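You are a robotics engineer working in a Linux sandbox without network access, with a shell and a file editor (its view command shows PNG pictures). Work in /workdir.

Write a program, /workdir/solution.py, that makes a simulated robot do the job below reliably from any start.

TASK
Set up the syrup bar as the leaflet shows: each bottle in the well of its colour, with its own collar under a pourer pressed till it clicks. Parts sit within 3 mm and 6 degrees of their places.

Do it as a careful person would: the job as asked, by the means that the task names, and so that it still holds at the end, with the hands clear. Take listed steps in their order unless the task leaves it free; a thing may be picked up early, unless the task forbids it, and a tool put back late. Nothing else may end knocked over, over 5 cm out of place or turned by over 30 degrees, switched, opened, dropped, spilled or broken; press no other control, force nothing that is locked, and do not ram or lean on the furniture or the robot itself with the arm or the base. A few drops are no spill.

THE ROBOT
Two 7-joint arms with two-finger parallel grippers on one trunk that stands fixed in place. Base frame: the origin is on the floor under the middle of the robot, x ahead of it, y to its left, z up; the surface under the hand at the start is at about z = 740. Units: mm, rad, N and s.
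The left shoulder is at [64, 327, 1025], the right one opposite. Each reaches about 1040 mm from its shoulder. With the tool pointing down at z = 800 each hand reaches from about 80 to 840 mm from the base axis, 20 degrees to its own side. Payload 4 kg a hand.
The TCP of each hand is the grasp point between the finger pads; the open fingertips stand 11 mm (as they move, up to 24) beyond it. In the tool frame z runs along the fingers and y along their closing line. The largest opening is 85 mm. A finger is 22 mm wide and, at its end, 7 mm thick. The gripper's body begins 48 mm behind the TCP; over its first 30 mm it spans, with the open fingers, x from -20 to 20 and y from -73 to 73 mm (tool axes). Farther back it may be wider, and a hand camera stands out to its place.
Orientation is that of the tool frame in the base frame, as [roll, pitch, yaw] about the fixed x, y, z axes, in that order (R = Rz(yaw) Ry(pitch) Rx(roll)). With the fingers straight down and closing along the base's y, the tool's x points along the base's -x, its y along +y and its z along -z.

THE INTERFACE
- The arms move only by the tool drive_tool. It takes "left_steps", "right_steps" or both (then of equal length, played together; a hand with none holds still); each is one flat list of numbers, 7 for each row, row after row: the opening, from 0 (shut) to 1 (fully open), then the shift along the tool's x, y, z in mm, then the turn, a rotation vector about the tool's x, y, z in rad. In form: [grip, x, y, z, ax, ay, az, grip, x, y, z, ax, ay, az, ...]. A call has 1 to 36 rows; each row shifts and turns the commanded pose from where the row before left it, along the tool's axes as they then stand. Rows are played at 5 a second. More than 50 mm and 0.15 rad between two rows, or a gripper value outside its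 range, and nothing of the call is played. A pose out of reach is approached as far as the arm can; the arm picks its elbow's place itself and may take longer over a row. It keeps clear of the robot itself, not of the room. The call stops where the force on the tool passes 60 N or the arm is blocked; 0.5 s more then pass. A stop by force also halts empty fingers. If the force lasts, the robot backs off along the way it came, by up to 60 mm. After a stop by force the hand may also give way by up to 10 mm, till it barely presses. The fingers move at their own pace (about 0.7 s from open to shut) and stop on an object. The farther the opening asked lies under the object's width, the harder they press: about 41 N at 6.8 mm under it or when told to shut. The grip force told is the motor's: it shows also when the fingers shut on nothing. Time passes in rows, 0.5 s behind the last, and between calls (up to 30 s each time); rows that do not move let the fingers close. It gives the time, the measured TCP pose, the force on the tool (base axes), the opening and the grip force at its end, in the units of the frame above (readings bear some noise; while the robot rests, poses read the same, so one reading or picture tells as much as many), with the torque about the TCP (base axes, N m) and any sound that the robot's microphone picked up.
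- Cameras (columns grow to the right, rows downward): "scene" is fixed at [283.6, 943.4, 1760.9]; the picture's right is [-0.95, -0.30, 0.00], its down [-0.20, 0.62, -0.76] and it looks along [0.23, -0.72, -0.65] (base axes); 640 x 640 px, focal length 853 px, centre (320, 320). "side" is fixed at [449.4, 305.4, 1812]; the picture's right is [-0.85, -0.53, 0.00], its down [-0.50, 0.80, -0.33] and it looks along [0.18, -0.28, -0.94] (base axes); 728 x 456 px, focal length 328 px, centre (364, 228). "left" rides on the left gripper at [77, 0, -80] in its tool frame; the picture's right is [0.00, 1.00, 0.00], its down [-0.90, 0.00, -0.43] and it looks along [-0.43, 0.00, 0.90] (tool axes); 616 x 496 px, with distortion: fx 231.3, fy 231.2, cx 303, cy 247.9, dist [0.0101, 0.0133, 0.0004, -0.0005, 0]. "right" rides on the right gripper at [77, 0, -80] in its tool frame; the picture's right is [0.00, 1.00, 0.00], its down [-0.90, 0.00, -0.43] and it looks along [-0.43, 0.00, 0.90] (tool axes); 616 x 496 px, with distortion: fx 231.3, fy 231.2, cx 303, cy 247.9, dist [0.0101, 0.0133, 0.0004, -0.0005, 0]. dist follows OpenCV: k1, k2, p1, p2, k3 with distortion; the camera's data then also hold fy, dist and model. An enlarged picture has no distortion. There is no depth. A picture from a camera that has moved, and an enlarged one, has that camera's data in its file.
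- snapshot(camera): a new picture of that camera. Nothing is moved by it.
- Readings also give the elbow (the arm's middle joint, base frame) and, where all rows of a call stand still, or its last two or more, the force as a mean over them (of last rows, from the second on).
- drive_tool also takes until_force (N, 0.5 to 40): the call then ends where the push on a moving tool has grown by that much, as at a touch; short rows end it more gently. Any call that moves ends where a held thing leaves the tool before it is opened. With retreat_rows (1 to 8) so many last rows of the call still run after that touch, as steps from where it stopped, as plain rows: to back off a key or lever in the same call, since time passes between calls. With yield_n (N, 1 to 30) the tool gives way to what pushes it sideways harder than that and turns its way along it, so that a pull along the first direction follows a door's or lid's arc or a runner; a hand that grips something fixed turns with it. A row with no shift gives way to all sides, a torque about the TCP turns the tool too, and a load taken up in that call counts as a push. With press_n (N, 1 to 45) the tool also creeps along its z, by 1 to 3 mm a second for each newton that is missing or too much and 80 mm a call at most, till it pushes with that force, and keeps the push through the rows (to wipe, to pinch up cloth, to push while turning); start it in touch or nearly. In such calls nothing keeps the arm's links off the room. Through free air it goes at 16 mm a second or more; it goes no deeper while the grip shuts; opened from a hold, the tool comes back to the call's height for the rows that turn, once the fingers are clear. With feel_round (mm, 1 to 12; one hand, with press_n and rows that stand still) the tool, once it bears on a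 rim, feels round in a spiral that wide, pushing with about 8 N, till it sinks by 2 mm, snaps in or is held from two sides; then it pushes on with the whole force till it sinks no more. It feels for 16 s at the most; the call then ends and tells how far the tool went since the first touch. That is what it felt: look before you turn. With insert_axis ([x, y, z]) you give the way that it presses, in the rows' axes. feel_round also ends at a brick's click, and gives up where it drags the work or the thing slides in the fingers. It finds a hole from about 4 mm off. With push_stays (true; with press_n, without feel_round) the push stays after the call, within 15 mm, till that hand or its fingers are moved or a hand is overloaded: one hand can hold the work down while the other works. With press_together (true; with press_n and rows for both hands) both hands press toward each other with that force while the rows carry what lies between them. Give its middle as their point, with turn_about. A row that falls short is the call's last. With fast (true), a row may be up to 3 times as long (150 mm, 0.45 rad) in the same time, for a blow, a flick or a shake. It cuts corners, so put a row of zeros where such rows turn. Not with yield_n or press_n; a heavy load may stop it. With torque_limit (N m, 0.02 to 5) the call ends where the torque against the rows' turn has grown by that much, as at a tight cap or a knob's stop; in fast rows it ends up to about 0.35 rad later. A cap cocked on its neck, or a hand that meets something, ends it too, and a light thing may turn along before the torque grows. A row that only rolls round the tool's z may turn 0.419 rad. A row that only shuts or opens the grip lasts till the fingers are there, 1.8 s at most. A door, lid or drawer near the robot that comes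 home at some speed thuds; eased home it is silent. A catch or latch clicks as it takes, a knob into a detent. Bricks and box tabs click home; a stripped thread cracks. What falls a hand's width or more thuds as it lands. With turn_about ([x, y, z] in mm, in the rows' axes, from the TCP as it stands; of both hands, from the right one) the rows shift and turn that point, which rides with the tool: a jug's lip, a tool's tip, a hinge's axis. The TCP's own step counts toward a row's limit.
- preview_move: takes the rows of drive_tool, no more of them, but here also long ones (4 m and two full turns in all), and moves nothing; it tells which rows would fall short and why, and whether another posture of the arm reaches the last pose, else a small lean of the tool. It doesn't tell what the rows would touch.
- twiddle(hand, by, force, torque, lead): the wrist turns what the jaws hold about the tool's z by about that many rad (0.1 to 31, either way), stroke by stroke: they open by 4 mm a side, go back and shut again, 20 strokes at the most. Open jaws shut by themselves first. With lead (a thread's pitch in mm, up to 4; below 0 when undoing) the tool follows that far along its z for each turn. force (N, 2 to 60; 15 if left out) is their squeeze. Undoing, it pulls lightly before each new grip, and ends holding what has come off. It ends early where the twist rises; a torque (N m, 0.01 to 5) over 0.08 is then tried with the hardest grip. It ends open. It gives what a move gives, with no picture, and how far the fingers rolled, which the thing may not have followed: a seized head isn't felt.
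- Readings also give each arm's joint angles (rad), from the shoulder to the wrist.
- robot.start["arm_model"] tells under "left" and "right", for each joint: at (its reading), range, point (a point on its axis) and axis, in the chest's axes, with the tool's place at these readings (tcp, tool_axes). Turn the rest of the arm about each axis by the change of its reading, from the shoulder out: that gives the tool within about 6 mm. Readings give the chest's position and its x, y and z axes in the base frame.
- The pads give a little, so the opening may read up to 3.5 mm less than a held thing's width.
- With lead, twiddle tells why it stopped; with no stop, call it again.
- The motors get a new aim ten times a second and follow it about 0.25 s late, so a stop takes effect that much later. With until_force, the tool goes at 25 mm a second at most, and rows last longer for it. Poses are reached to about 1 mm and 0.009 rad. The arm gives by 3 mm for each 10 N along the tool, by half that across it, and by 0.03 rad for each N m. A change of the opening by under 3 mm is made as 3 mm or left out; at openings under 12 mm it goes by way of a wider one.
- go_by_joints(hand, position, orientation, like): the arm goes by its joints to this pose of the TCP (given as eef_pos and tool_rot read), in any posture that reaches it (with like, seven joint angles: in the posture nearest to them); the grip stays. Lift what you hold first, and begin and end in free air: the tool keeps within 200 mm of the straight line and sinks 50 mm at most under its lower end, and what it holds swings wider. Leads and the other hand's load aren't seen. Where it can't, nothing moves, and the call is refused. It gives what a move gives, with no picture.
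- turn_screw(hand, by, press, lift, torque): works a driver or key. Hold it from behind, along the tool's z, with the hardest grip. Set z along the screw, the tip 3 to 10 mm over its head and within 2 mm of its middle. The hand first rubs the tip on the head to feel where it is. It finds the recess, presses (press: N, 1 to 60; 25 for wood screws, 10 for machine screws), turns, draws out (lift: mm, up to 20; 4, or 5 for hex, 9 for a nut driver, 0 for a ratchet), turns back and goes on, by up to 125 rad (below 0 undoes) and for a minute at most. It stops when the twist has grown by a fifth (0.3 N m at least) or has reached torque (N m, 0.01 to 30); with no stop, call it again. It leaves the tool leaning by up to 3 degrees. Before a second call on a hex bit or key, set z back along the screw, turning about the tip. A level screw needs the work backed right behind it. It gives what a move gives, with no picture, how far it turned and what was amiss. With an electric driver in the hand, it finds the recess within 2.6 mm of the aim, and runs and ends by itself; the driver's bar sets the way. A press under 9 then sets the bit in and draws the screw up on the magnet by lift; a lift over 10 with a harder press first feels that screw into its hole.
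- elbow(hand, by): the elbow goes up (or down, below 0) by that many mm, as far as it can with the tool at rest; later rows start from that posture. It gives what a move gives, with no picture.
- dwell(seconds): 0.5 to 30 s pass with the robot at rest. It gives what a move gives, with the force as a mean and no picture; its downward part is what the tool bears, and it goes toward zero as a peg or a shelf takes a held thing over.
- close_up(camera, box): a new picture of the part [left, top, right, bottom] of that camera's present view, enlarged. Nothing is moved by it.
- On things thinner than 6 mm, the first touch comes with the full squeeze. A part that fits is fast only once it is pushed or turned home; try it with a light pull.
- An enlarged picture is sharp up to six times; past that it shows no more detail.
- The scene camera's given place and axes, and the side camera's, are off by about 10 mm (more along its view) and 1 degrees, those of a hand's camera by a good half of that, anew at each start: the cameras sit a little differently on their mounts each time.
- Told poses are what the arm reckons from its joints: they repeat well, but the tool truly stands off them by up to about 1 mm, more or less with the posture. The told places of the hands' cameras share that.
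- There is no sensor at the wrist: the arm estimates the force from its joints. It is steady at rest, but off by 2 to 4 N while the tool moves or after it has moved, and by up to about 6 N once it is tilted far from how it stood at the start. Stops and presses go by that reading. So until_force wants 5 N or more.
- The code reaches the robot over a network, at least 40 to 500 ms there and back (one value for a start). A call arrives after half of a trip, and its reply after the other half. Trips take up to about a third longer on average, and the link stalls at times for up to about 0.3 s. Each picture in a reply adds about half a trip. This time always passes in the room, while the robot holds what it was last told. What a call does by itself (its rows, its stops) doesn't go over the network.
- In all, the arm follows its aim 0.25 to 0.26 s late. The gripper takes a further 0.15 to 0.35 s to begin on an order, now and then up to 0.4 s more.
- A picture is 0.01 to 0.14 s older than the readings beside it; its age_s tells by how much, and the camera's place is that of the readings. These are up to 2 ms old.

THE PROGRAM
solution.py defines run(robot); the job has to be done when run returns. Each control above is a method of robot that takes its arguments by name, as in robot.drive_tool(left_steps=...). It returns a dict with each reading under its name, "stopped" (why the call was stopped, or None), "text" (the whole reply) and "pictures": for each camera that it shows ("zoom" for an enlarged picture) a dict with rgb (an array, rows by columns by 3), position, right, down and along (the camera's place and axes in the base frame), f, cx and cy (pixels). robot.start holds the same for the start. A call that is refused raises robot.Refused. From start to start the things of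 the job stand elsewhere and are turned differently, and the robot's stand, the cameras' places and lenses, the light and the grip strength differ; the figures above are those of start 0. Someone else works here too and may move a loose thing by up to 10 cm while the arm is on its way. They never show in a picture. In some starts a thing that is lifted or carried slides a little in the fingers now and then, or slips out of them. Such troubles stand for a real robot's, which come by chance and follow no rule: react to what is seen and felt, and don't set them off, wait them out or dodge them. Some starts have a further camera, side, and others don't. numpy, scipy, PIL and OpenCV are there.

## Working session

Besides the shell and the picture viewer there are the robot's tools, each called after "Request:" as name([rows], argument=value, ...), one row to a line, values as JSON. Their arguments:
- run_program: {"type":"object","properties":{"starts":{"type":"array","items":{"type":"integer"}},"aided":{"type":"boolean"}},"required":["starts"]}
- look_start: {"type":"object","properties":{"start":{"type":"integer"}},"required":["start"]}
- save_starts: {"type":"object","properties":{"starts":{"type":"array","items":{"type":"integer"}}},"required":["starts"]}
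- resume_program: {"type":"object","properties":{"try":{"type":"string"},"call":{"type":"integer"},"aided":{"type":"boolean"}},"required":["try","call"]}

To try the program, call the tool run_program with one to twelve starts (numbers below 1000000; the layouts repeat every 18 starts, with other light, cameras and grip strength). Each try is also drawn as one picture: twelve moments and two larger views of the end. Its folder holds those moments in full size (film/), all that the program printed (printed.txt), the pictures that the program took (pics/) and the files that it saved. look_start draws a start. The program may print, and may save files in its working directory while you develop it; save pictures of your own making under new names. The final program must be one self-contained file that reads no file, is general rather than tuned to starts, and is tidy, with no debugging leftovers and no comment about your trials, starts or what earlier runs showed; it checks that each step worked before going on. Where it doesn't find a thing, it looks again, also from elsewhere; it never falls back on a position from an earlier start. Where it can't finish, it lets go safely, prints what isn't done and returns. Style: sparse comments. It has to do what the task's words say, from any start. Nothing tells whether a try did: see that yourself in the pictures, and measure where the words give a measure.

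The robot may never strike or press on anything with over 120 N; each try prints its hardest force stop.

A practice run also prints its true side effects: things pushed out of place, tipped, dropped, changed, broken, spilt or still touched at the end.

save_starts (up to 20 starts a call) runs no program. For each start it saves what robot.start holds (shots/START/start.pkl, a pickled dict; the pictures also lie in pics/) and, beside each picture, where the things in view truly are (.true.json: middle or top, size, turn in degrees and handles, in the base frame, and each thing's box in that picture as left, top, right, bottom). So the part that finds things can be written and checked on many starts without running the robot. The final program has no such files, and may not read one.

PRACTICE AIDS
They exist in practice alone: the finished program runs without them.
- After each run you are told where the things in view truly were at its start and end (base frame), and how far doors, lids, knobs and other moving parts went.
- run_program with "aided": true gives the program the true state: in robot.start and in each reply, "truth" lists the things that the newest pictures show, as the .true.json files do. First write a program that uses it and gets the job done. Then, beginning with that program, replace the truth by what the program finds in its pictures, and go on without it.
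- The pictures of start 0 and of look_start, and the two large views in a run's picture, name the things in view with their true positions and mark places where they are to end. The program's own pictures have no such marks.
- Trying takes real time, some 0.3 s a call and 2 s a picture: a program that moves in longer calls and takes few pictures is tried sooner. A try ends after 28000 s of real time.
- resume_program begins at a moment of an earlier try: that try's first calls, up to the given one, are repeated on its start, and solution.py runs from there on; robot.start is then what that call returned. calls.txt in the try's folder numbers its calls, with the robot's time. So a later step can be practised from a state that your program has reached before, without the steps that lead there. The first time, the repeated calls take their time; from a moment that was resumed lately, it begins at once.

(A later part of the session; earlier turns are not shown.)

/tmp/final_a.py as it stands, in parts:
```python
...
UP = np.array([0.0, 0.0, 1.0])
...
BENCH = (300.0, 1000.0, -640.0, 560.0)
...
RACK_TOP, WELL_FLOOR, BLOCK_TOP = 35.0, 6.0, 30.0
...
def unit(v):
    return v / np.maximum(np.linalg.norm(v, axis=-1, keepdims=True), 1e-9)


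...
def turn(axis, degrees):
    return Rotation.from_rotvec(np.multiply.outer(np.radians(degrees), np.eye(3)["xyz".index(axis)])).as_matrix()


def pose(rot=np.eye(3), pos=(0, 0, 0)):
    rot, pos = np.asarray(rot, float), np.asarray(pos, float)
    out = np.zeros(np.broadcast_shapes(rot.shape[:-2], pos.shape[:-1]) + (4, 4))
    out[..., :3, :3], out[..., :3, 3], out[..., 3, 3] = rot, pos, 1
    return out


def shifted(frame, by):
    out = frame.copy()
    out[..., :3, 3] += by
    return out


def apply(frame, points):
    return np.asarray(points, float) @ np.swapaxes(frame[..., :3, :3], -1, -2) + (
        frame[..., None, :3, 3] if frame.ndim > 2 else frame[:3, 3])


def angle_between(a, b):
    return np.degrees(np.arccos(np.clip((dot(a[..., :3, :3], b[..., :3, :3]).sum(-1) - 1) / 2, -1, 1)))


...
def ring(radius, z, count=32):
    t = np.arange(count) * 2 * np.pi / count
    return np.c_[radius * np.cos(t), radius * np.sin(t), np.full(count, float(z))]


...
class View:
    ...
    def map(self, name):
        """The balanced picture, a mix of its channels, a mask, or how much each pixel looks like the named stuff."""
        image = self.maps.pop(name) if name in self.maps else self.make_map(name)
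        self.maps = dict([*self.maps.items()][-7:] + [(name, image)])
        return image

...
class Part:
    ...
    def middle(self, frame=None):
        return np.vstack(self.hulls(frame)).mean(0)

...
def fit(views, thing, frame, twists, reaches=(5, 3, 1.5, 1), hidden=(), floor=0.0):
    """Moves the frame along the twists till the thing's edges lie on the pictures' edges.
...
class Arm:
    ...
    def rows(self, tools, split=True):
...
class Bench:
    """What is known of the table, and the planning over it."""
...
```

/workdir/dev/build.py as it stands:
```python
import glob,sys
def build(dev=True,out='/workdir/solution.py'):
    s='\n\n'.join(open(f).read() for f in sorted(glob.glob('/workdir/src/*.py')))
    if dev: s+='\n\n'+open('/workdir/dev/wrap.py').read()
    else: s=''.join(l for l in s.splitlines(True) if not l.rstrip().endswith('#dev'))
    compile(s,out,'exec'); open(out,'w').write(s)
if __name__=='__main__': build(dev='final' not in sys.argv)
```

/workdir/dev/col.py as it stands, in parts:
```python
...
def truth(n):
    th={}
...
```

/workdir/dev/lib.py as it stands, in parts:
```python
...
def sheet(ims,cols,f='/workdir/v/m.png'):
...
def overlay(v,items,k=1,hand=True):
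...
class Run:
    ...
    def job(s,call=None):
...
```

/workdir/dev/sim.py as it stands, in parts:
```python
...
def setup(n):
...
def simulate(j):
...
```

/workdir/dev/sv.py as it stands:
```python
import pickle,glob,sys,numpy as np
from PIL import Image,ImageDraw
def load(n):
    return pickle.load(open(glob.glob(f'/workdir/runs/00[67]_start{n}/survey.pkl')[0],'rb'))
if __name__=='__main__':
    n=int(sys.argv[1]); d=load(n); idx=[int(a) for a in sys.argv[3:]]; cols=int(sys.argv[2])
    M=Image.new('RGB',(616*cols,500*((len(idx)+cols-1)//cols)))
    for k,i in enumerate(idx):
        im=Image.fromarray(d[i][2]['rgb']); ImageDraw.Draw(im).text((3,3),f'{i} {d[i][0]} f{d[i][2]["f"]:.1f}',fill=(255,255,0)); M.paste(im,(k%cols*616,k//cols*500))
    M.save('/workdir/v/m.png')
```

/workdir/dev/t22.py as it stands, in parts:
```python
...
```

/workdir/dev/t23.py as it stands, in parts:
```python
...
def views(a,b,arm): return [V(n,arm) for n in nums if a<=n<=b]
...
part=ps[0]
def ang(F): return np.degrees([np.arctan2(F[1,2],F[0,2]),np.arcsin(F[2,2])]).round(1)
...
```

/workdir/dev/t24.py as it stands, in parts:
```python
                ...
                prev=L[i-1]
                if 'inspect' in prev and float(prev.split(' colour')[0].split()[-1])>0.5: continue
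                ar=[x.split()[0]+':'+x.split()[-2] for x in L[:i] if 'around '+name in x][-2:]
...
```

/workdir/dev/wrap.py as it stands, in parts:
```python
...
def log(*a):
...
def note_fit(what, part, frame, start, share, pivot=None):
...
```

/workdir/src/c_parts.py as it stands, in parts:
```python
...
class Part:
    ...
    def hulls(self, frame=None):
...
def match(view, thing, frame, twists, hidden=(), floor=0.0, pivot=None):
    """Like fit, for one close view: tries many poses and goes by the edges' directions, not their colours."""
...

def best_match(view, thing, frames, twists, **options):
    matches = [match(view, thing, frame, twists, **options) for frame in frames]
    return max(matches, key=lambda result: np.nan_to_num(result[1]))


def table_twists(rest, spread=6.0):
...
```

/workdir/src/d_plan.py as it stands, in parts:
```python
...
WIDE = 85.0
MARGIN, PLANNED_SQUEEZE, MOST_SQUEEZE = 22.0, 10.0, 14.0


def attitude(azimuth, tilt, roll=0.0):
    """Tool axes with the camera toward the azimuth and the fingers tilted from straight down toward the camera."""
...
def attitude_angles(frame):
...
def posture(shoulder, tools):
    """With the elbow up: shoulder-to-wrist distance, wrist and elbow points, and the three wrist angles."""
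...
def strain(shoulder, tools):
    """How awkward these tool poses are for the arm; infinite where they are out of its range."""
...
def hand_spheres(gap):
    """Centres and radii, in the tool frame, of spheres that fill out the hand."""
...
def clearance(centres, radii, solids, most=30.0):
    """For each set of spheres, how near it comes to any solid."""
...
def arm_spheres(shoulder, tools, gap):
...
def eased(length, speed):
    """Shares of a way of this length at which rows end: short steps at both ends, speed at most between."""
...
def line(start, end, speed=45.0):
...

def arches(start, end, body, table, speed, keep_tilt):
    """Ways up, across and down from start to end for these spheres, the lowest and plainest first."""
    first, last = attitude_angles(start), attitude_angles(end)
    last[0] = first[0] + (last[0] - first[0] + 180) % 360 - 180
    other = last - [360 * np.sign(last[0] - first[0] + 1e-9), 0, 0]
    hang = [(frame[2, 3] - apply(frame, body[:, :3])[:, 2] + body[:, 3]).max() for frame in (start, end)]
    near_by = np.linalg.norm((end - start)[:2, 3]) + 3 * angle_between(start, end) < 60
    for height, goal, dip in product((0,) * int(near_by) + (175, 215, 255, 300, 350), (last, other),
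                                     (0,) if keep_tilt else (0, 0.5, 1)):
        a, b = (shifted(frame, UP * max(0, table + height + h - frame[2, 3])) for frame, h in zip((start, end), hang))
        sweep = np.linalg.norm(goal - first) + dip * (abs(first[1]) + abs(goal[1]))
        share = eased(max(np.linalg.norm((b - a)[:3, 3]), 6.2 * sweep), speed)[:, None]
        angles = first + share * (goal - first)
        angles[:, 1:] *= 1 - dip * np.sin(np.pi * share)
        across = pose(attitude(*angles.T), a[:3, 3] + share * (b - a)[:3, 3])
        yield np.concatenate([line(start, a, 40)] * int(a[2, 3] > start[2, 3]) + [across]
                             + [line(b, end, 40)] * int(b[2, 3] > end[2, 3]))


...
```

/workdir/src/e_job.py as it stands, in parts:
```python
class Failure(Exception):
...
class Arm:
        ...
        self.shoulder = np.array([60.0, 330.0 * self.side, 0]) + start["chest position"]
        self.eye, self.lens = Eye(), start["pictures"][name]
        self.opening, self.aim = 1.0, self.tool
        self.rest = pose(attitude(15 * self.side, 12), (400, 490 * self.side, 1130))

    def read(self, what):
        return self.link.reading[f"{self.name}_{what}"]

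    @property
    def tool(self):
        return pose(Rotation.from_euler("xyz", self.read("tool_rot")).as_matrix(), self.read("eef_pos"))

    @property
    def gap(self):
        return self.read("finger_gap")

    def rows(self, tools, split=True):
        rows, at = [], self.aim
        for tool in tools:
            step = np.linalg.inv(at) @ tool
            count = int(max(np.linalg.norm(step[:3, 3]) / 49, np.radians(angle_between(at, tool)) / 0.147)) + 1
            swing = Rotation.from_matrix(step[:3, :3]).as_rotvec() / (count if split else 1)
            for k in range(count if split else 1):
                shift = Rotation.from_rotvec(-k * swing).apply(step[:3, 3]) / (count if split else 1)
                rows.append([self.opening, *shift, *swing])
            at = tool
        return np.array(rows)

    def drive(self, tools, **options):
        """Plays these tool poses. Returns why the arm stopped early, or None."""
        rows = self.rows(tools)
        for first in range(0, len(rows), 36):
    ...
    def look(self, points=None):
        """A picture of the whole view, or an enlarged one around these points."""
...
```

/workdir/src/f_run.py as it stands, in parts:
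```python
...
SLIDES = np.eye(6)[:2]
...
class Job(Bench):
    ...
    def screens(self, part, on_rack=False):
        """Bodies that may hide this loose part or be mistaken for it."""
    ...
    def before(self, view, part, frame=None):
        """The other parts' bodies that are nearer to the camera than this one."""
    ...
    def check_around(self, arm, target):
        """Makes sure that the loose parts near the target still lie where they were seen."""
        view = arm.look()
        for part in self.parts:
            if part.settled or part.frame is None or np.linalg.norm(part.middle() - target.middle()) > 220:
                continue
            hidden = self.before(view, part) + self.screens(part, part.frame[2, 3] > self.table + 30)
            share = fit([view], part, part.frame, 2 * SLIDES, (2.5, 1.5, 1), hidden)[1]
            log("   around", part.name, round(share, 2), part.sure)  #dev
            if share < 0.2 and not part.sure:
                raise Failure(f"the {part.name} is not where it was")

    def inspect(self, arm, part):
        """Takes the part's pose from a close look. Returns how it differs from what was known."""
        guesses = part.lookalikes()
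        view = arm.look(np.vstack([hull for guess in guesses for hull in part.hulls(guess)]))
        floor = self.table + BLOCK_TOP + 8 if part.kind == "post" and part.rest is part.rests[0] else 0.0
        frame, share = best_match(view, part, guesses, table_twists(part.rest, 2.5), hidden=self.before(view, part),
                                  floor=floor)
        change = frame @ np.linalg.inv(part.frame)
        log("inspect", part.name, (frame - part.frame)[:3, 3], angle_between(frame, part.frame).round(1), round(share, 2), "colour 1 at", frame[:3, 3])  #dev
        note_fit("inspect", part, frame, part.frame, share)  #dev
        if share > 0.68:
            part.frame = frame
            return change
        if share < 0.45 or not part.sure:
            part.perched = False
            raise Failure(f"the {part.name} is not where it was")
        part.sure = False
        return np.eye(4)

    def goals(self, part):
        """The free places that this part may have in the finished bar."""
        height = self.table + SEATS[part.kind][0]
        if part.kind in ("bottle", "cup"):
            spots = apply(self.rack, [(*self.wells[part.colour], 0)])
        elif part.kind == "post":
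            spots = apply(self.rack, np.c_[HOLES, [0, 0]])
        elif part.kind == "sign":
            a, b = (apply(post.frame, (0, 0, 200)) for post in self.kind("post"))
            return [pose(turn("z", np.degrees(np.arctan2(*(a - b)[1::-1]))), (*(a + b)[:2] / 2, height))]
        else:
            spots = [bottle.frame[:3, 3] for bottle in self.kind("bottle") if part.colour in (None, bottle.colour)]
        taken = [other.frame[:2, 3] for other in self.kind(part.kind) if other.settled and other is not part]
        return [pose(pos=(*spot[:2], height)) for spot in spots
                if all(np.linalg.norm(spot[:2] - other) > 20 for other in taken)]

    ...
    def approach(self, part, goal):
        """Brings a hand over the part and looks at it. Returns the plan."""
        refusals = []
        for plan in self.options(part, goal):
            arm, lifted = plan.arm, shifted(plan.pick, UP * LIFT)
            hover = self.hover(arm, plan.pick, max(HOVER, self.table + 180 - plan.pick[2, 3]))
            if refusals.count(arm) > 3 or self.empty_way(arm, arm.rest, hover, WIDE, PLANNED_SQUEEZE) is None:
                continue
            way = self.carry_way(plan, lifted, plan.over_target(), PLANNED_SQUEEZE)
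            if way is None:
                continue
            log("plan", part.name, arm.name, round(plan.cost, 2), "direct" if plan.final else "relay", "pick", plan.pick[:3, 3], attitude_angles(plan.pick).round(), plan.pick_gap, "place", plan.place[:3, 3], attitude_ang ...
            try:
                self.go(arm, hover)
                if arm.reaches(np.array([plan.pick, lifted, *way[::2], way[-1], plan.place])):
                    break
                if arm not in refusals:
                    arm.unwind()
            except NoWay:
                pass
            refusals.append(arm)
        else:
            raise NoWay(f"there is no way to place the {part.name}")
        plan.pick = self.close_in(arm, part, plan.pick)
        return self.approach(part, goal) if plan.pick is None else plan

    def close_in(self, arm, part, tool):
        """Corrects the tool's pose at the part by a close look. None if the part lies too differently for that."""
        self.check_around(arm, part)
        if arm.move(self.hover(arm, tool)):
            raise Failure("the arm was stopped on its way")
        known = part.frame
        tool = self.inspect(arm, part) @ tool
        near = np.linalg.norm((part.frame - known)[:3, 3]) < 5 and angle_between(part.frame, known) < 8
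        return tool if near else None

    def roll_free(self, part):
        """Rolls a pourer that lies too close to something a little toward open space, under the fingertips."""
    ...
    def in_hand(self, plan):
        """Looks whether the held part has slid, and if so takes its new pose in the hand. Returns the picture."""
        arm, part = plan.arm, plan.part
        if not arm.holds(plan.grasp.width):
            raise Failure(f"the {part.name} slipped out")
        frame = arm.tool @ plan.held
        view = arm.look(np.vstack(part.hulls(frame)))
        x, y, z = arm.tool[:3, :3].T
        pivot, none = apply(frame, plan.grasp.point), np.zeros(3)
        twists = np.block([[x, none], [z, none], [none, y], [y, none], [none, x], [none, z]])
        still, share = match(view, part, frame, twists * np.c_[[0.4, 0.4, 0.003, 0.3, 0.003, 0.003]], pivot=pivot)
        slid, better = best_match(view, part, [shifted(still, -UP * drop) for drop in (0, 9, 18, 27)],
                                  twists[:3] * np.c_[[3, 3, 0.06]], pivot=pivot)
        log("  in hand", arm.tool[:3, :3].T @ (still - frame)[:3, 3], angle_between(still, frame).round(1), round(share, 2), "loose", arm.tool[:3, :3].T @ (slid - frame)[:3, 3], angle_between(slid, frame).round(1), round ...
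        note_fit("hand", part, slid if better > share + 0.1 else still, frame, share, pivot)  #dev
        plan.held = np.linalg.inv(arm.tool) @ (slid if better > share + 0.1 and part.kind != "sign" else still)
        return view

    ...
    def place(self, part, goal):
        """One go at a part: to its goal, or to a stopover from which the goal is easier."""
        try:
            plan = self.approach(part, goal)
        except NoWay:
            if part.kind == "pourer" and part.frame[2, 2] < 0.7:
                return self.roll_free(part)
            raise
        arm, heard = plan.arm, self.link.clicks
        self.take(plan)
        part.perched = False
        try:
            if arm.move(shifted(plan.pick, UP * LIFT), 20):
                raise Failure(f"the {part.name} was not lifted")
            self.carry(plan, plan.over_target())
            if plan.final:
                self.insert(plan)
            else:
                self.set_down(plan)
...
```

```bash
cd /workdir; sed -i "s/if 'inspect' in prev and float/if 'colour' in prev and float/" dev/t24.py; python3 dev/t24.py | cut -c1-420
```

```text
014_start0 273 pourer [target] planned=pourer seen ['248:1.0', '271:0.89'] | 445  there is no way to place th
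015_start3 346  the pourer slipped out | 584 pourer [around] planned=pourer seen ['563:0.74', '584:0.12']
016_start11 368 pourer [target] planned=pourer seen ['333:0.89', '366:0.92']
016_start7 382 pourer [around] planned=pourer seen ['362:0.94', '382:0.18'] | 524  a pourer did not click
019_start35 587 sign [around] planned=sign seen ['568:0.72', '587:0.02']
020_start35 526 pourer [around] planned=pourer seen ['506:0.81', '526:0.15'] | 691  the sign slipped out | 745 sign [around] planned=sign seen ['684:0.72', '745:0.16'] | 806  the fingers missed the sign | 867  the fingers missed the sign | 921 sign [around] planned=sign seen ['860:0.14', '921:0.13'] | 986  the fingers missed the sign | 1047  the fingers missed the sign
021_start22 57  the green bottle slipped ou | 213 blue collar [target] planned=blue collar seen ['191:0.7', '211:0.85'] | 472  the pourer slipped out
021_start30 428 pourer [around] planned=pourer seen ['409:0.98', '428:0.11']
021_start53 402  the fingers met something o | 583 sign [around] planned=sign seen ['565:0.75', '583:0.03']
023_start39 340 pourer [around] planned=pourer seen ['321:0.42', '340:0.15'] | 625  the fingers met something o
```

```bash
cd /workdir; cp -r src src_025; python3 - <<'E'
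import re
def sub(f,a,b):
    s=open(f).read(); assert s.count(a)==1,(f,a,s.count(a)); open(f,'w').write(s.replace(a,b))
c,d,e,f='src/c_parts.py','src/d_plan.py','src/e_job.py','src/f_run.py'
sub(c,'''    @property
    def rest(self):
        return min(self.rests, key=lambda rest: 0 if self.frame is None else abs(rest.frame[2, 2] - self.frame[2, 2]))

    def lookalikes(self):
        """The frames that it may have for all that a distant look tells: a pourer reversed, or with its spout down."""
        if self.kind != "pourer" or self.frame[2, 2] > 0.7:
            return [self.frame]
        cap, yaw = apply(self.frame, (0, 0, 9)), np.degrees(np.arctan2(*self.frame[1::-1, 2]))
        floor = self.frame[2, 3] - self.rest.frame[2, 3]
        others = [pose(turn("z", yaw + flip)) @ rest.frame for flip in (0, 180) for rest in self.rests[::2]
                  if flip or rest is not self.rest]
        return [self.frame] + [shifted(frame, (*(cap - apply(frame, (0, 0, 9)))[:2], floor)) for frame in others]
''','''    @property
    def rest(self):
        return self.rest_at(self.frame)

    def rest_at(self, frame):
        return min(self.rests, key=lambda rest: abs(rest.frame[2, 2] - frame[2, 2]))

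    def lookalikes(self):
        """The frames that it may have for all that a distant look tells: of a pourer, only the cap is certain."""
        if self.kind != "pourer" or self.perched:
            return [self.frame]
        cap, heading = apply(self.frame, (0, 0, 9)), np.degrees(np.arctan2(*self.frame[1::-1, 2]))
        floor = self.frame[2, 3] - self.rest.frame[2, 3]
        others = [pose(turn("z", heading + yaw)) @ rest.frame for rest in self.rests for yaw in rest.yaws[::2]]
        return [self.frame] + [shifted(frame, (*(cap - apply(frame, (0, 0, 9)))[:2], floor)) for frame in others]
''')
sub(c,'''def best_match(view, thing, frames, twists, **options):
    matches = [match(view, thing, frame, twists, **options) for frame in frames]
    return max(''','''def best_of(matches):
    return max(''')
sub(f,'''        slid, better = best_match(view, part, [shifted(still, -UP * drop) for drop in (0, 9, 18, 27)],
                                  twists[:3] * np.c_[[3, 3, 0.06]], pivot=pivot)
''','''        slid, better = best_of(match(view, part, shifted(still, -UP * drop), twists[:3] * np.c_[[3, 3, 0.06]],
                                     pivot=pivot) for drop in (0, 9, 18, 27))
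''')
s=open(f).read()
a=s.index('    def inspect(self'); b=s.index('    def goals(self')
s=s[:a]+'''    def inspect(self, arm, part):
        """Takes the part's pose from a close look. Returns the share of its outline that bears this out."""
        guesses = part.lookalikes()
        view = arm.look(np.vstack([hull for guess in guesses for hull in part.hulls(guess)]))
        floor = self.table + BLOCK_TOP + 8 if part.kind == "post" and part.rest is part.rests[0] else 0.0
        hidden = self.before(view, part)
        frame, share = best_of(match(view, part, guess, table_twists(part.rest_at(guess), 2.5), hidden, floor)
                               for guess in guesses)
        log("inspect", part.name, (frame - part.frame)[:3, 3], angle_between(frame, part.frame).round(1), round(share, 2), "colour 1 at", frame[:3, 3])  #dev
        note_fit("inspect", part, frame, part.frame, share)  #dev
        if not share > 0.5:
            part.perched = False
            raise Failure(f"the {part.name} is not where it was")
        part.frame = frame
        return share

'''+s[b:]
open(f,'w').write(s)
sub(f,'''        known = part.frame
        tool = self.inspect(arm, part) @ tool
        near = np.linalg.norm((part.frame - known)[:3, 3]) < 5 and angle_between(part.frame, known) < 8
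        return tool if near else None
''','''        known = part.frame
        shift, swing = (5, 8) if self.inspect(arm, part) > 0.68 else (2, 4)
        if np.linalg.norm((part.frame - known)[:3, 3]) > shift or angle_between(part.frame, known) > swing:
            return None
        return part.frame @ np.linalg.inv(known) @ tool
''')
sub(f,'''        """Brings a hand over the part and looks at it. Returns the plan."""''','''        """Brings a hand over the part and looks at it. Returns the plan, or None if the look calls for a new one."""''')
sub(f,'''        return self.approach(part, goal) if plan.pick is None else plan
''','''        return None if plan.pick is None else plan
''')
sub(f,'''            raise
        arm, heard = plan.arm, self.link.clicks
''','''            raise
        if plan is None:
            return
        arm, heard = plan.arm, self.link.clicks
''')
sub(f,'''                return self.roll_free(part)
            raise
        if plan is None:''','''                return self.roll_free(part)
            raise
        if plan is None:''')
E
grep -n "\.rest\b" src/*.py | grep -v "arm.rest\|self.active.rest\|idle.rest\|self.rest\[" | cut -c1-170; grep -n "sure" src/*.py | cut -c1-170
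```

```text
src/c_parts.py:121:        floor = self.frame[2, 3] - self.rest.frame[2, 3]
src/e_job.py:35:        self.rest = pose(attitude(15 * self.side, 12), (400, 490 * self.side, 1130))
src/e_job.py:267:                     apply(plan.held, load), keep_tilt=part.kind in ("bottle", "cup") and part.rest is part.rests[0])
src/f_run.py:114:        for quality, frame in sightings(views, block, block.rest, BENCH, self.table, rack, 3)[:1]:
src/f_run.py:187:        floor = self.table + BLOCK_TOP + 8 if part.kind == "post" and part.rest is part.rests[0] else 0.0
src/c_parts.py:32:        self.placed = self.perched = self.sure = False
src/e_job.py:91:        """Goes up to the pose, also where a push has left the commanded pose below the measured one."""
src/f_run.py:86:            self.measure_rack(close)
src/f_run.py:89:    def measure_rack(self, views):
src/f_run.py:128:                part.sure = frame is not None and any(np.linalg.norm((frame - old)[:3, 3]) < 4 for old in before)
src/f_run.py:172:        """Makes sure that the loose parts near the target still lie where they were seen."""
src/f_run.py:179:            log("   around", part.name, round(share, 2), part.sure)  #dev
src/f_run.py:180:            if share < 0.2 and not part.sure:
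src/f_run.py:288:                part.frame, part.sure = shifted(part.frame, way * ROLL / 2), False
src/f_run.py:473:        part.frame, part.sure = goal if plan.final else plan.target, False
```

```bash
cd /workdir; python3 - <<'E'
def sub(f,a,b):
    s=open(f).read(); assert s.count(a)==1,(f,a,s.count(a)); open(f,'w').write(s.replace(a,b))
c,d,e,f='src/c_parts.py','src/d_plan.py','src/e_job.py','src/f_run.py'
sub(f,'block, block.rest, BENCH','block, block.rests[0], BENCH')
s=open(d).read()
a=s.index('def arches(')
s=s[:a]+'''def crossings(start, end, body, table, speed, keep_tilt):
    """Ways for these spheres from over start to over end, the lowest and plainest first."""
    first, last = attitude_angles(start), attitude_angles(end)
    last[0] = first[0] + (last[0] - first[0] + 180) % 360 - 180
    other = last - [360 * np.sign(last[0] - first[0] + 1e-9), 0, 0]
    hang = [(frame[2, 3] - apply(frame, body[:, :3])[:, 2] + body[:, 3]).max() for frame in (start, end)]
    near_by = np.linalg.norm((end - start)[:2, 3]) + 3 * angle_between(start, end) < 60
    for height, goal, dip in product((0,) * int(near_by) + (175, 215, 255, 300, 350), (last, other),
                                     (0,) if keep_tilt else (0, 0.5, 1)):
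        a, b = (shifted(frame, UP * max(0, table + height + h - frame[2, 3])) for frame, h in zip((start, end), hang))
        sweep = np.linalg.norm(goal - first) + dip * (abs(first[1]) + abs(goal[1]))
        share = np.r_[0, eased(max(np.linalg.norm((b - a)[:3, 3]), 6.2 * sweep), speed)][:, None]
        angles = first + share * (goal - first)
        angles[:, 1:] *= 1 - dip * np.sin(np.pi * share)
        yield pose(attitude(*angles.T), a[:3, 3] + share * (b - a)[:3, 3])


def arch(start, across, end):
    up, down = (int(top[2, 3] > foot[2, 3] + 0.01) for top, foot in ((across[0], start), (across[-1], end)))
    return np.concatenate([line(start, across[0], 40)] * up + [across[1:]] + [line(across[-1], end, 40)] * down)


def lowered(start, across, end, free):
    """The crossing with a single hump, no higher than it must be to stay where the poses are free."""
    drops = np.arange(0, 300, 12.0)
    tools = shifted(np.repeat(across[:, None], len(drops) - 1, 1), -UP * drops[1:, None])
    height = across[:, 2, 3] - drops[free(tools.reshape(-1, 4, 4)).reshape(len(across), -1).cumprod(1).sum(1)]
    height[[0, -1]] = np.maximum(height[[0, -1]], (start[2, 3], end[2, 3]))
    height = np.minimum(np.maximum.accumulate(height), np.maximum.accumulate(height[::-1])[::-1])
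    apart = abs(np.arange(len(across))[:, None] - np.arange(len(across)))
    return shifted(across, UP * ((height - 50 * apart).max(1) - across[:, 2, 3])[:, None])


def within_reach(shoulder, tools, limit):
    """The poses, drawn toward the shoulder where the wrist would be farther from it than the limit."""
    out = posture(shoulder, tools)[1] - shoulder
    spare = np.linalg.norm(out[:, :2], axis=1) - np.sqrt(np.maximum(limit ** 2 - out[:, 2] ** 2, 0))
    return shifted(tools, -unit(out * (1, 1, 0)) * np.maximum(spare, 0)[:, None])


def route(shoulder, start, end, gap, solids, table, squeeze, load=np.zeros((0, 3)), keep_tilt=False):
    """Tool poses from start to end, clear of everything on the table, or None. A load is carried low.

    squeeze: how much of the usual margin may be given up. load: carried points in the tool frame.
    """
    limit = max(712, *posture(shoulder, np.array([start, end]))[0])
    body = np.vstack([hand_spheres(gap), np.c_[load, np.zeros(len(load))]])

    def room(tools):
        centres, radii = arm_spheres(shoulder, tools, gap)
        centres, radii = np.concatenate([centres, apply(tools, load)], 1), np.r_[radii, np.zeros(len(load))]
        return np.minimum(clearance(centres, radii, solids, 40.0), (centres[..., 2] - radii).min(-1) - table + 2)

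    def roomy(tools):
        tools = within_reach(shoulder, tools, limit)
        return (room(tools) > LOW_MARGIN) & np.isfinite(strain(shoulder, tools))

    def slack(tools):
        tools = np.concatenate([start[None], tools])
        span, _, _, twist, bend, roll = posture(shoulder, tools)
        if (span[1:].min() < 280 or bend[1:].min() < min(10, bend[0]) or bend[1:].max() > max(114, bend[0])
                or abs(np.diff([roll, twist])).max() > 60 or abs(roll[1:]).max() > 168):
            return -np.inf
        dense = np.concatenate([tools[1:], (tools[1:] + tools[:-1]) / 2])
        off = np.min([np.linalg.norm((dense - frame)[:, :2, 3], axis=1) + 2 * angle_between(dense, frame)
                      for frame in (start, end)], 0)
        spare = room(dense)
        return (spare - np.minimum(MARGIN, 0.4 * off)).min() if spare.min() > 0 else -np.inf

    def whole(lead, across):
        return np.concatenate([lead[1:], within_reach(shoulder, arch(lead[-1], across, end), limit)])

    for lead in [start[None]] + [np.concatenate([[start], line(start, shifted(start, way), 25)]) for way in ASIDE]:
        lead = within_reach(shoulder, lead, limit)
        if len(lead) > 1 and slack(lead[1:]) < -squeeze:
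            continue
        best, most = None, -squeeze
        for across in crossings(lead[-1], end, body, table, 38 if len(load) else 45, keep_tilt):
            spare = min(slack(whole(lead, across)), 0)
            if spare > most:
                best, most = across, spare
            if most == 0:
                break
        if best is not None:
            low = whole(lead, lowered(lead[-1], best, end, roomy)) if len(load) else None
            return low if len(load) and slack(low) >= most else whole(lead, best)
    return None
'''
open(d,'w').write(s)
sub(d,'MARGIN, PLANNED_SQUEEZE, MOST_SQUEEZE = 22.0, 10.0, 14.0\n','MARGIN, LOW_MARGIN, PLANNED_SQUEEZE, MOST_SQUEEZE = 22.0, 34.0, 10.0, 14.0\nASIDE = ring(110, 0, 8)\n')
E
cat dev/sim.py
```

```text
from lib import *
def setup(n):
    j=Job(FakeRobot(n)); R,L,f=pickle.load(open(f'/workdir/dev/found{n}.pkl','rb')); j.rack,j.leaflet=R,L
    j.wells=dict(zip(FLAVOURS+(None,),WELLS))
    tr=truth(n); f=[x for x in f if x[0] not in('cup','post')]+[(t['name'].split()[-1],None,pose(pos=[*t['centre'][:2],740])) for t in tr if t['name'].split()[-1] in('cup','post')]
    for p in j.parts:
        x=next((x for x in f if x[0]==p.kind and x[1]==p.colour),None)
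        if x is None: print('missing',p.name); continue
        p.frame=x[2]; f=[y for y in f if y is not x]
    a,c=[p.frame[:3,3] for p in j.parts if p.kind=='post']; j.block=pose(turn('z',np.degrees(np.arctan2(*(a-c)[1::-1]))),(a+c)/2)
    for a in j.arms: a.aim=a.rest
    return j
def simulate(j):
    out=''
    for kind in SEATS:
        for it in range(16):
            left=[p for p in j.kind(kind,False) if p.frame is not None and p.misses<3]
            if not left: break
            p,goal=j.choose(left); ok=False
            for k,pl in enumerate(j.options(p,goal)):
                arm=pl.arm
                if j.carry_way(pl,shifted(pl.pick,UP*LIFT),pl.over_target(),10) is None: continue
                H=j.hover(arm,pl.pick,max(HOVER,j.table+180-pl.pick[2,3]))
                r1=route(arm.shoulder,arm.aim if arm is j.active else arm.rest,H,WIDE,j.solids(arm),740,10)
                if r1 is None: out+='(unwind)'; r1=route(arm.shoulder,arm.rest,H,WIDE,j.solids(arm),740,10)
                if r1 is not None: ok=True; break
            if not ok: out+=f'{kind[:3]} FAIL at {p.frame[:2,3].round()}; '; p.misses+=3; continue
            A,B=attitude_angles(pl.pick),attitude_angles(pl.place)
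            if pl.cost>2.5 or k or not pl.final or kind=='sign': out+=f"{kind[:3]}{'' if pl.final else '>>'}{arm.name[0]} {pl.cost:.1f}{'#%d'%k if k else ''} t{A[1]:.0f}"+(f'/{B[1]:.0f}' if kind=='pourer' else '')+(f' a{pl.grasp.point[0]:.0f}' if kind=='sign' else '')+'; '
            p.frame,p.placed=(goal,True) if pl.final else (pl.target,False); j.active=arm; arm.aim=j.hover(arm,pl.place)
    return out
if __name__=='__main__':
  for n in map(int,sys.argv[1:]):
    t0=time.time(); print(n,simulate(setup(n)),round(time.time()-t0),flush=True)
```

```bash
cd /workdir/dev; export OMP_NUM_THREADS=1; cat > t25.py <<'E'
from sim import *
import collections
st=collections.defaultdict(list)
_cw=Bench.carry_way
def cw(self,plan,start,end,sq):
    w=_cw(self,plan,start,end,sq)
    if w is not None:
        plan.arm.aim0=plan.arm.aim; plan.arm.aim=start; n=len(plan.arm.rows(w)); plan.arm.aim=plan.arm.aim0
        low=np.array([np.vstack(plan.part.hulls(t@plan.held))[:,2].min()-740 for t in w])
        st[plan.part.kind].append((n,np.mean(low<100),low.max()))
        if SHOW: print(plan.part.name,n,low.round().astype(int))
    return w
Bench.carry_way=cw
SHOW=len(sys.argv)==2
for n in map(int,sys.argv[1:]):
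    t0=time.time(); print(n,simulate(setup(n)),round(time.time()-t0),flush=True)
for k,v in st.items(): v=np.array(v); print(k,len(v),'rows',v[:,0].mean().round(1),v[:,0].max(),'low share',v[:,1].mean().round(2),'none',(v[:,1]<0.15).mean().round(2),'top',v[:,2].mean().round())
E
python3 t25.py 3
```

```text
red bottle 8 [55 67 79 79 79 79 67 50]
yellow bottle 18 [ 43  55  67  67  67  75 125 175 175 175 175 162 139 100  68  50]
green bottle 22 [ 42  42  42  42  42  55 105 155 191 191 191 191 191 179 166 142 103  69  50]
purple bottle 19 [ 43  43  43  43  55  55  55  67 101 151 163 163 150 128  91  65  50]
blue bottle 23 [ 53 103 153 203 215 191 191 191 191 191 191 191 191 191 178 156 119  82  62  50]
yellow collar 12 [ 55  67  89 139 175 175 175 175 175 169]
red collar 9 [ 43  67 101 151 175 175 175 169]
green collar 16 [ 42  42  42  42  43  93 143 167 191 191 191 191 181 169]
blue collar 12 [ 43  43  43  67 101 151 175 175 175 169]
purple collar 12 [ 43  43  55  91 125 175 175 175 169]
pourer 21 [ 44  43  41  39  37  36  35  46  57  57  58  70 117 169 170 173 174 175 169]
pourer 28 [ 42  41  44  43  42  41  40  39  39  38  38  49  97 121 146 158 159 171 172 185 186 188 189 190 191 181 169]
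pourer 36 [54 67 67 67 67 67 67 67 67 67 67 67 66 66 66 66 66 66 66 66 66 67 67 67 67 67 67 67 67 67 67 55 55 43 31 16]
pourer 24 [ 42  41  56  66  65  64  64  63  63  63  63  71 122 147 172 185 198 200 189 191 191 181 169]
pourer 26 [54 68 68 67 67 67 67 67 67 67 67 67 67 67 67 67 67 67 67 55 55 55 43 43 31 16]
pourer 25 [ 42  41  44  43  42  41  40  40  39  39  39  49  74 110 134 159 172 185 186 187 189 190 191 181 169]
pourer 21 [54 68 67 67 55 55 45 45 45 44 44 44 44 44 44 44 44 44 44 31 16]
pourer 20 [ 42  40  43  53  64  63  63  62  63  63  96 147 185 187 200 202 203 190 169]
cup 21 [ 55  76  91  91 103 103 103 103 103 103 103 103 103 151 175 162 139 100  68  50]
post 16 [ 53  67  67  79  91 101 151 163 163 175 162 139 100  68  50]
post 34 [ 56  80 120 160 200 240 279 300 300 300 300 300 300 300 300 300 300 300 300 300 300 300 300 300 286 263 223 184 144 105  70  50]
sign 22 [ 51  59  59 105 155 167 215 215 215 215 165 115  65  35  25  15]
sign 21 [ 42  83 133 183 207 219 231 231 231 231 243 255 255 255 255 255 255 244 229]
3 pou>>r 3.4 t-25/-25; pou>>r 3.7 t-25/-25; pou>>l 4.2 t-42/-6; sig>>r 3.3 t-10 a0; sigr 2.1 t-30 a0;  6
bottle 5 rows 18.0 23.0 low share 0.55 none 0.0 top 165.0
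collar 5 rows 12.2 16.0 low share 0.36 none 0.0 top 178.0
pourer 8 rows 25.1 36.0 low share 0.72 none 0.0 top 145.0
cup 1 rows 21.0 21.0 low share 0.3 none 0.0 top 175.0
post 2 rows 25.0 34.0 low share 0.3 none 0.5 top 238.0
sign 2 rows 21.5 22.0 low share 0.27 none 0.5 top 235.0
```

```bash
cd /workdir/dev; export OMP_NUM_THREADS=1; cat > t26.py <<'E'
from lib import *
import re,collections
res=[]
for d in sorted(glob.glob('/workdir/runs/02[23]_*')):
    name=d.split('/')[-1]; r=Run(name); L=open(d+'/log.txt').read().split('\n')
    pts=sorted(r.state['points']); seen=set()
    for i,l in enumerate(L):
        if ' around ' in l and int(l.split()[0]) not in seen:
            c=int(l.split()[0]); seen.add(c); cp=max(p for p in pts if p<c); j=r.job(cp); v=r.view(c)
            tp=v.tool[:3,3]*(1,1,0)
            for p in j.parts:
                if p.settled or p.frame is None or p.small: continue
                dist=np.linalg.norm(p.middle()[:2]-tp[:2])
                if 200<dist<450:
                    hidden=j.before(v,p)+j.screens(p,False)
                    s=fit([v],p,p.frame,2*SLIDES,(2.5,1.5,1),hidden)[1]; res.append((dist,s,p.kind,name,c))
for lo,hi in((200,280),(280,360),(360,450)):
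    x=[e for e in res if lo<=e[0]<hi]; s=np.array([e[1] for e in x]); print(lo,len(x),'nan',np.isnan(s).mean().round(2),'<.2',[(round(e[1],2),*e[2:]) for e in x if e[1]<0.2],'<.35',(s<0.35).sum())
E
python3 t26.py
```

```text
200 123 nan 0.33 <.2 [] <.35 2
280 133 nan 0.63 <.2 [] <.35 0
360 160 nan 0.82 <.2 [(0.12, 'post', '022_start29', 383)] <.35 4
```

```bash
cd /workdir; python3 - <<'E'
def sub(f,a,b):
    s=open(f).read(); assert s.count(a)==1,(f,a,s.count(a)); open(f,'w').write(s.replace(a,b))
sub('src/f_run.py','''            if part.settled or part.frame is None or np.linalg.norm(part.middle() - target.middle()) > 220:
''','''            radius = 220 if part.small else 350
            if part.settled or part.frame is None or np.linalg.norm(part.middle() - target.middle()) > radius:
''')
E
cd dev; export OMP_NUM_THREADS=1; cat > t27.py <<'E'
from t23 import *
out=[]
for A,B,C in rounds:
    part.frame=pose(pos=(445.6,-63.8,741.25)); v=views(*C)[-1]; t0=time.time()
    ms=[match(v,part,g,table_twists(part.rest_at(g),2.5),j.before(v,part)) for g in part.lookalikes()]
    ms.sort(key=lambda m:-np.nan_to_num(m[1]))
    print(round(time.time()-t0,1),[(f[:2,3].round().tolist(),ang(f).round().tolist(),round(s,2)) for f,s in ms[:4]])
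    out.append(overlay(v,[(part,ms[0][0])]))
sheet(out,3)
E
python3 t27.py; for k in "0 1 2 4 5 6 7 8" "9 10 11 12 13 14 15 16 17"; do python3 t25.py $k > /tmp/s_${k:0:1}.txt & done; wait; cat /tmp/s_0.txt /tmp/s_9.txt | cut -c1-170
```

```text
2.5 [([453.0, -58.0], [-137.0, -23.0], 0.88), ([453.0, -58.0], [-136.0, 0.0], 0.75), ([453.0, -58.0], [-136.0, -23.0], 0.73), ([453.0, -57.0], [-134.0, 0.0], 0.69)]
2.0 [([454.0, -56.0], [-139.0, -23.0], 0.92), ([453.0, -55.0], [-130.0, -23.0], 0.75), ([440.0, -67.0], [38.0, 0.0], 0.64), ([443.0, -71.0], [59.0, 0.0], 0.56)]
2.3 [([453.0, -59.0], [-137.0, -23.0], 0.83), ([453.0, -59.0], [-134.0, 0.0], 0.75), ([453.0, -58.0], [-133.0, 0.0], 0.72), ([453.0, -59.0], [-135.0, -23.0], 0.69)]
2.0 [([454.0, -55.0], [-138.0, -23.0], 0.91), ([454.0, -55.0], [-130.0, -23.0], 0.75), ([441.0, -67.0], [40.0, 0.0], 0.62), ([455.0, -57.0], [-158.0, -23.0], 0.53)]
2.3 [([453.0, -59.0], [-137.0, -23.0], 0.82), ([453.0, -59.0], [-134.0, 0.0], 0.74), ([453.0, -58.0], [-133.0, 0.0], 0.72), ([453.0, -59.0], [-134.0, -23.0], 0.63)]
2.0 [([454.0, -55.0], [-139.0, -23.0], 0.91), ([454.0, -55.0], [-130.0, -23.0], 0.77), ([441.0, -67.0], [39.0, 0.0], 0.61), ([453.0, -56.0], [-159.0, -23.0], 0.54)]
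0 pour 3.1 t25/-65; pou>>l 3.4 t15/15; sigl 2.8 t57 a0;  5
1 poul 3.4 t12/-78; pou>>r 4.9 t25/25; sigr 2.1 t57 a0;  7
2 sigr 3.6 t35 a0;  5
4 pour 2.6 t-12/78; poul 3.2 t-25/65; pou>>l 4.0 t0/0; sig>>r 4.7 t0 a0; sigr 3.6 t42 a0;  5
5 poul 3.6 t12/-78; pou>>l 3.2 t18/-42; posr 1.2#3 t42; sigl 3.5 t57 a-40;  6
6 pou>>l 3.1 t0/0; sig>>r 4.6 t0 a0; sigr 3.5 t42 a0;  6
7 pou>>r 3.3 t-35/-35; pou>>l 3.5 t15/15; sig>>r 4.7 t0 a0; sigr 3.6 t42 a0;  6
8 pour 4.1 t12/-78; posr 0.7#1 t28; sigr 3.3 t35 a0;  5
bottle 40 rows 17.4 27.0 low share 0.51 none 0.0 top 171.0
collar 40 rows 13.2 18.0 low share 0.38 none 0.02 top 178.0
pourer 47 rows 24.8 46.0 low share 0.42 none 0.09 top 196.0
cup 8 rows 16.2 21.0 low share 0.59 none 0.0 top 180.0
post 16 rows 24.0 34.0 low share 0.45 none 0.31 top 217.0
sign 11 rows 24.0 30.0 low share 0.36 none 0.27 top 248.0
9 pour 2.5 t-45/45; pou>>r 3.2 t0/0; sig>>r 4.0 t0 a0; sigr 2.8 t-30 a40;  6
10 colr 2.6 t10; sigr 2.7 t-30 a40;  5
11 poul 2.7 t25/-65; pou>>l 5.5 t10/10; sigl 2.1 t57 a0;  11
12 pou>>l 3.1 t15/15; pou>>l 4.6 t-30/-30; sigr 2.4 t57 a0;  7
13 coll 2.6 t20; pour 3.2 t-12/78; pour 3.8 t12/-78; sigr 2.1 t50 a0;  5
14 coll 2.9 t42; sig>>r 5.6#2 t-10 a0; sigr 3.5 t42 a0;  6
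15 poul 2.8 t-12/78; (unwind)sig>>r 4.7#1 t0 a0; sigr 3.6 t42 a0;  6
16 poul 2.7 t-45/45; pou>>l 4.5 t18/-42; sigl 2.8 t57 a0;  5
17 coll 2.7 t35; pou FAIL at [592. -92.]; sig>>r 5.7 t-15 a40; sigr 2.4 t50 a0;  7
bottle 45 rows 17.1 24.0 low share 0.54 none 0.0 top 165.0
collar 45 rows 13.8 21.0 low share 0.35 none 0.07 top 180.0
pourer 49 rows 25.0 62.0 low share 0.46 none 0.06 top 190.0
cup 9 rows 16.1 21.0 low share 0.51 none 0.0 top 180.0
post 18 rows 23.4 34.0 low share 0.4 none 0.22 top 215.0
sign 14 rows 24.5 40.0 low share 0.36 none 0.07 top 246.0
```

View /workdir/v/m.png

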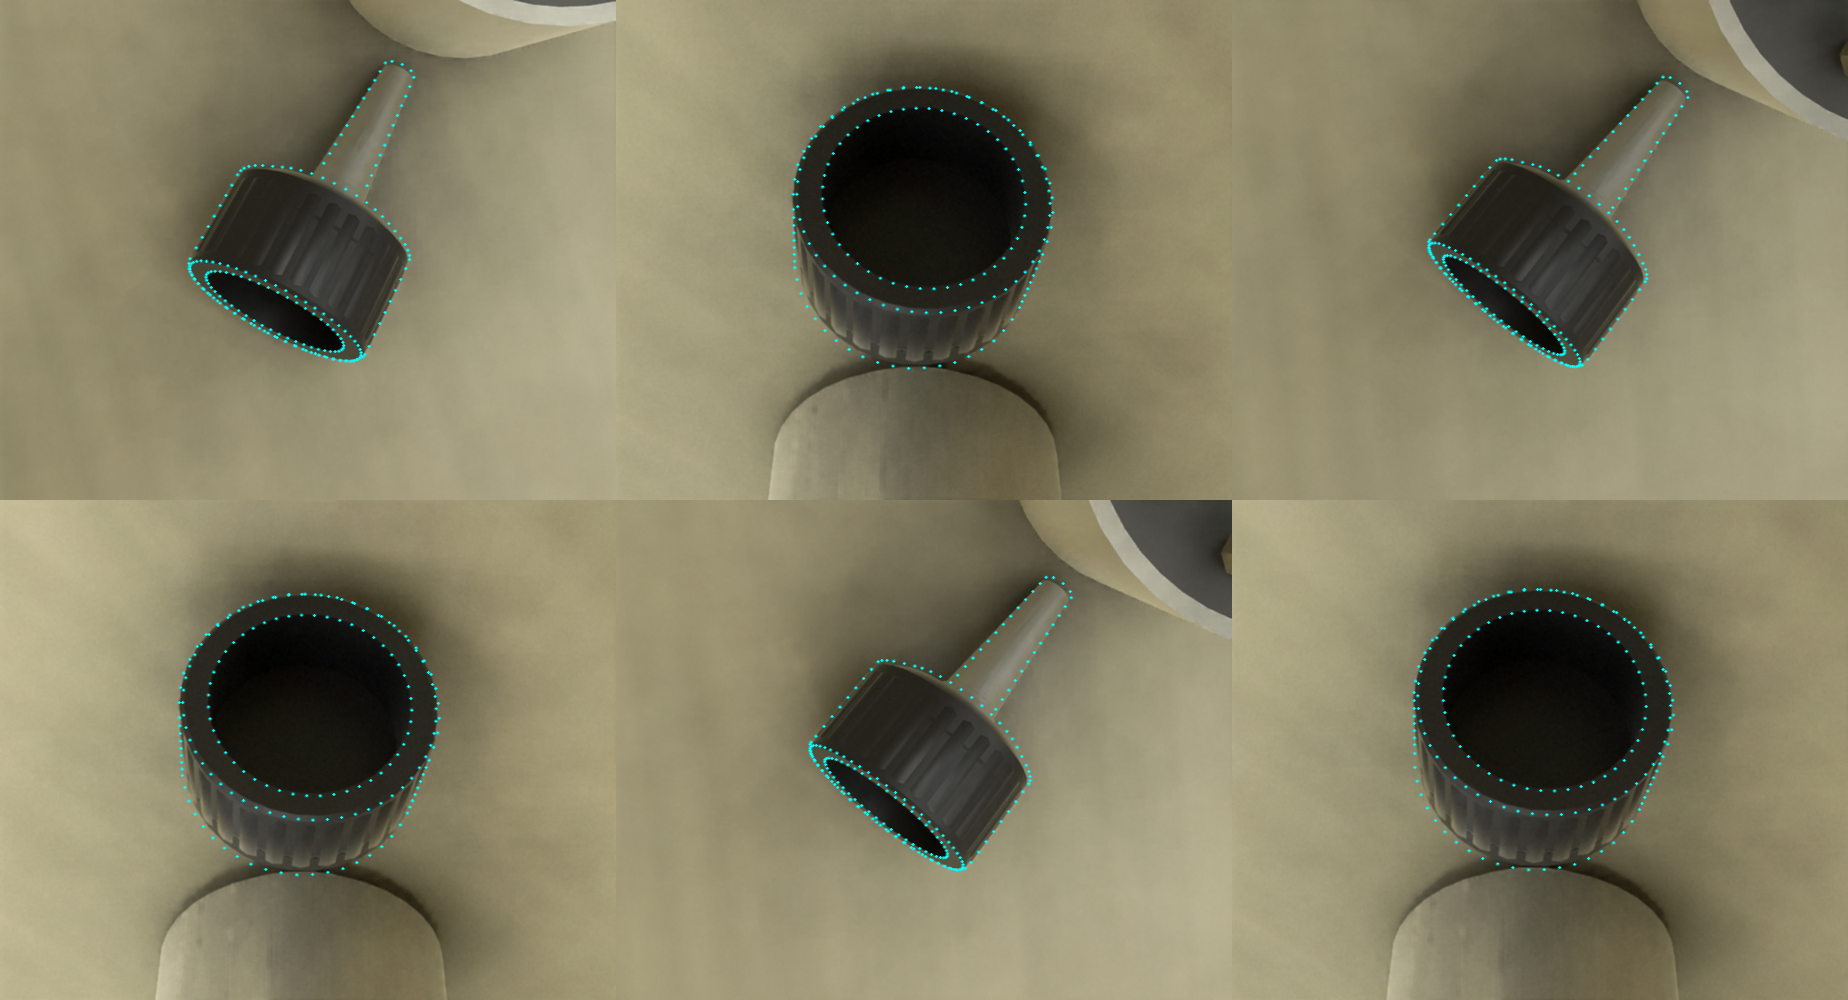

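```bash
cd /workdir; python3 dev/build.py
```

```text
(no output)
```

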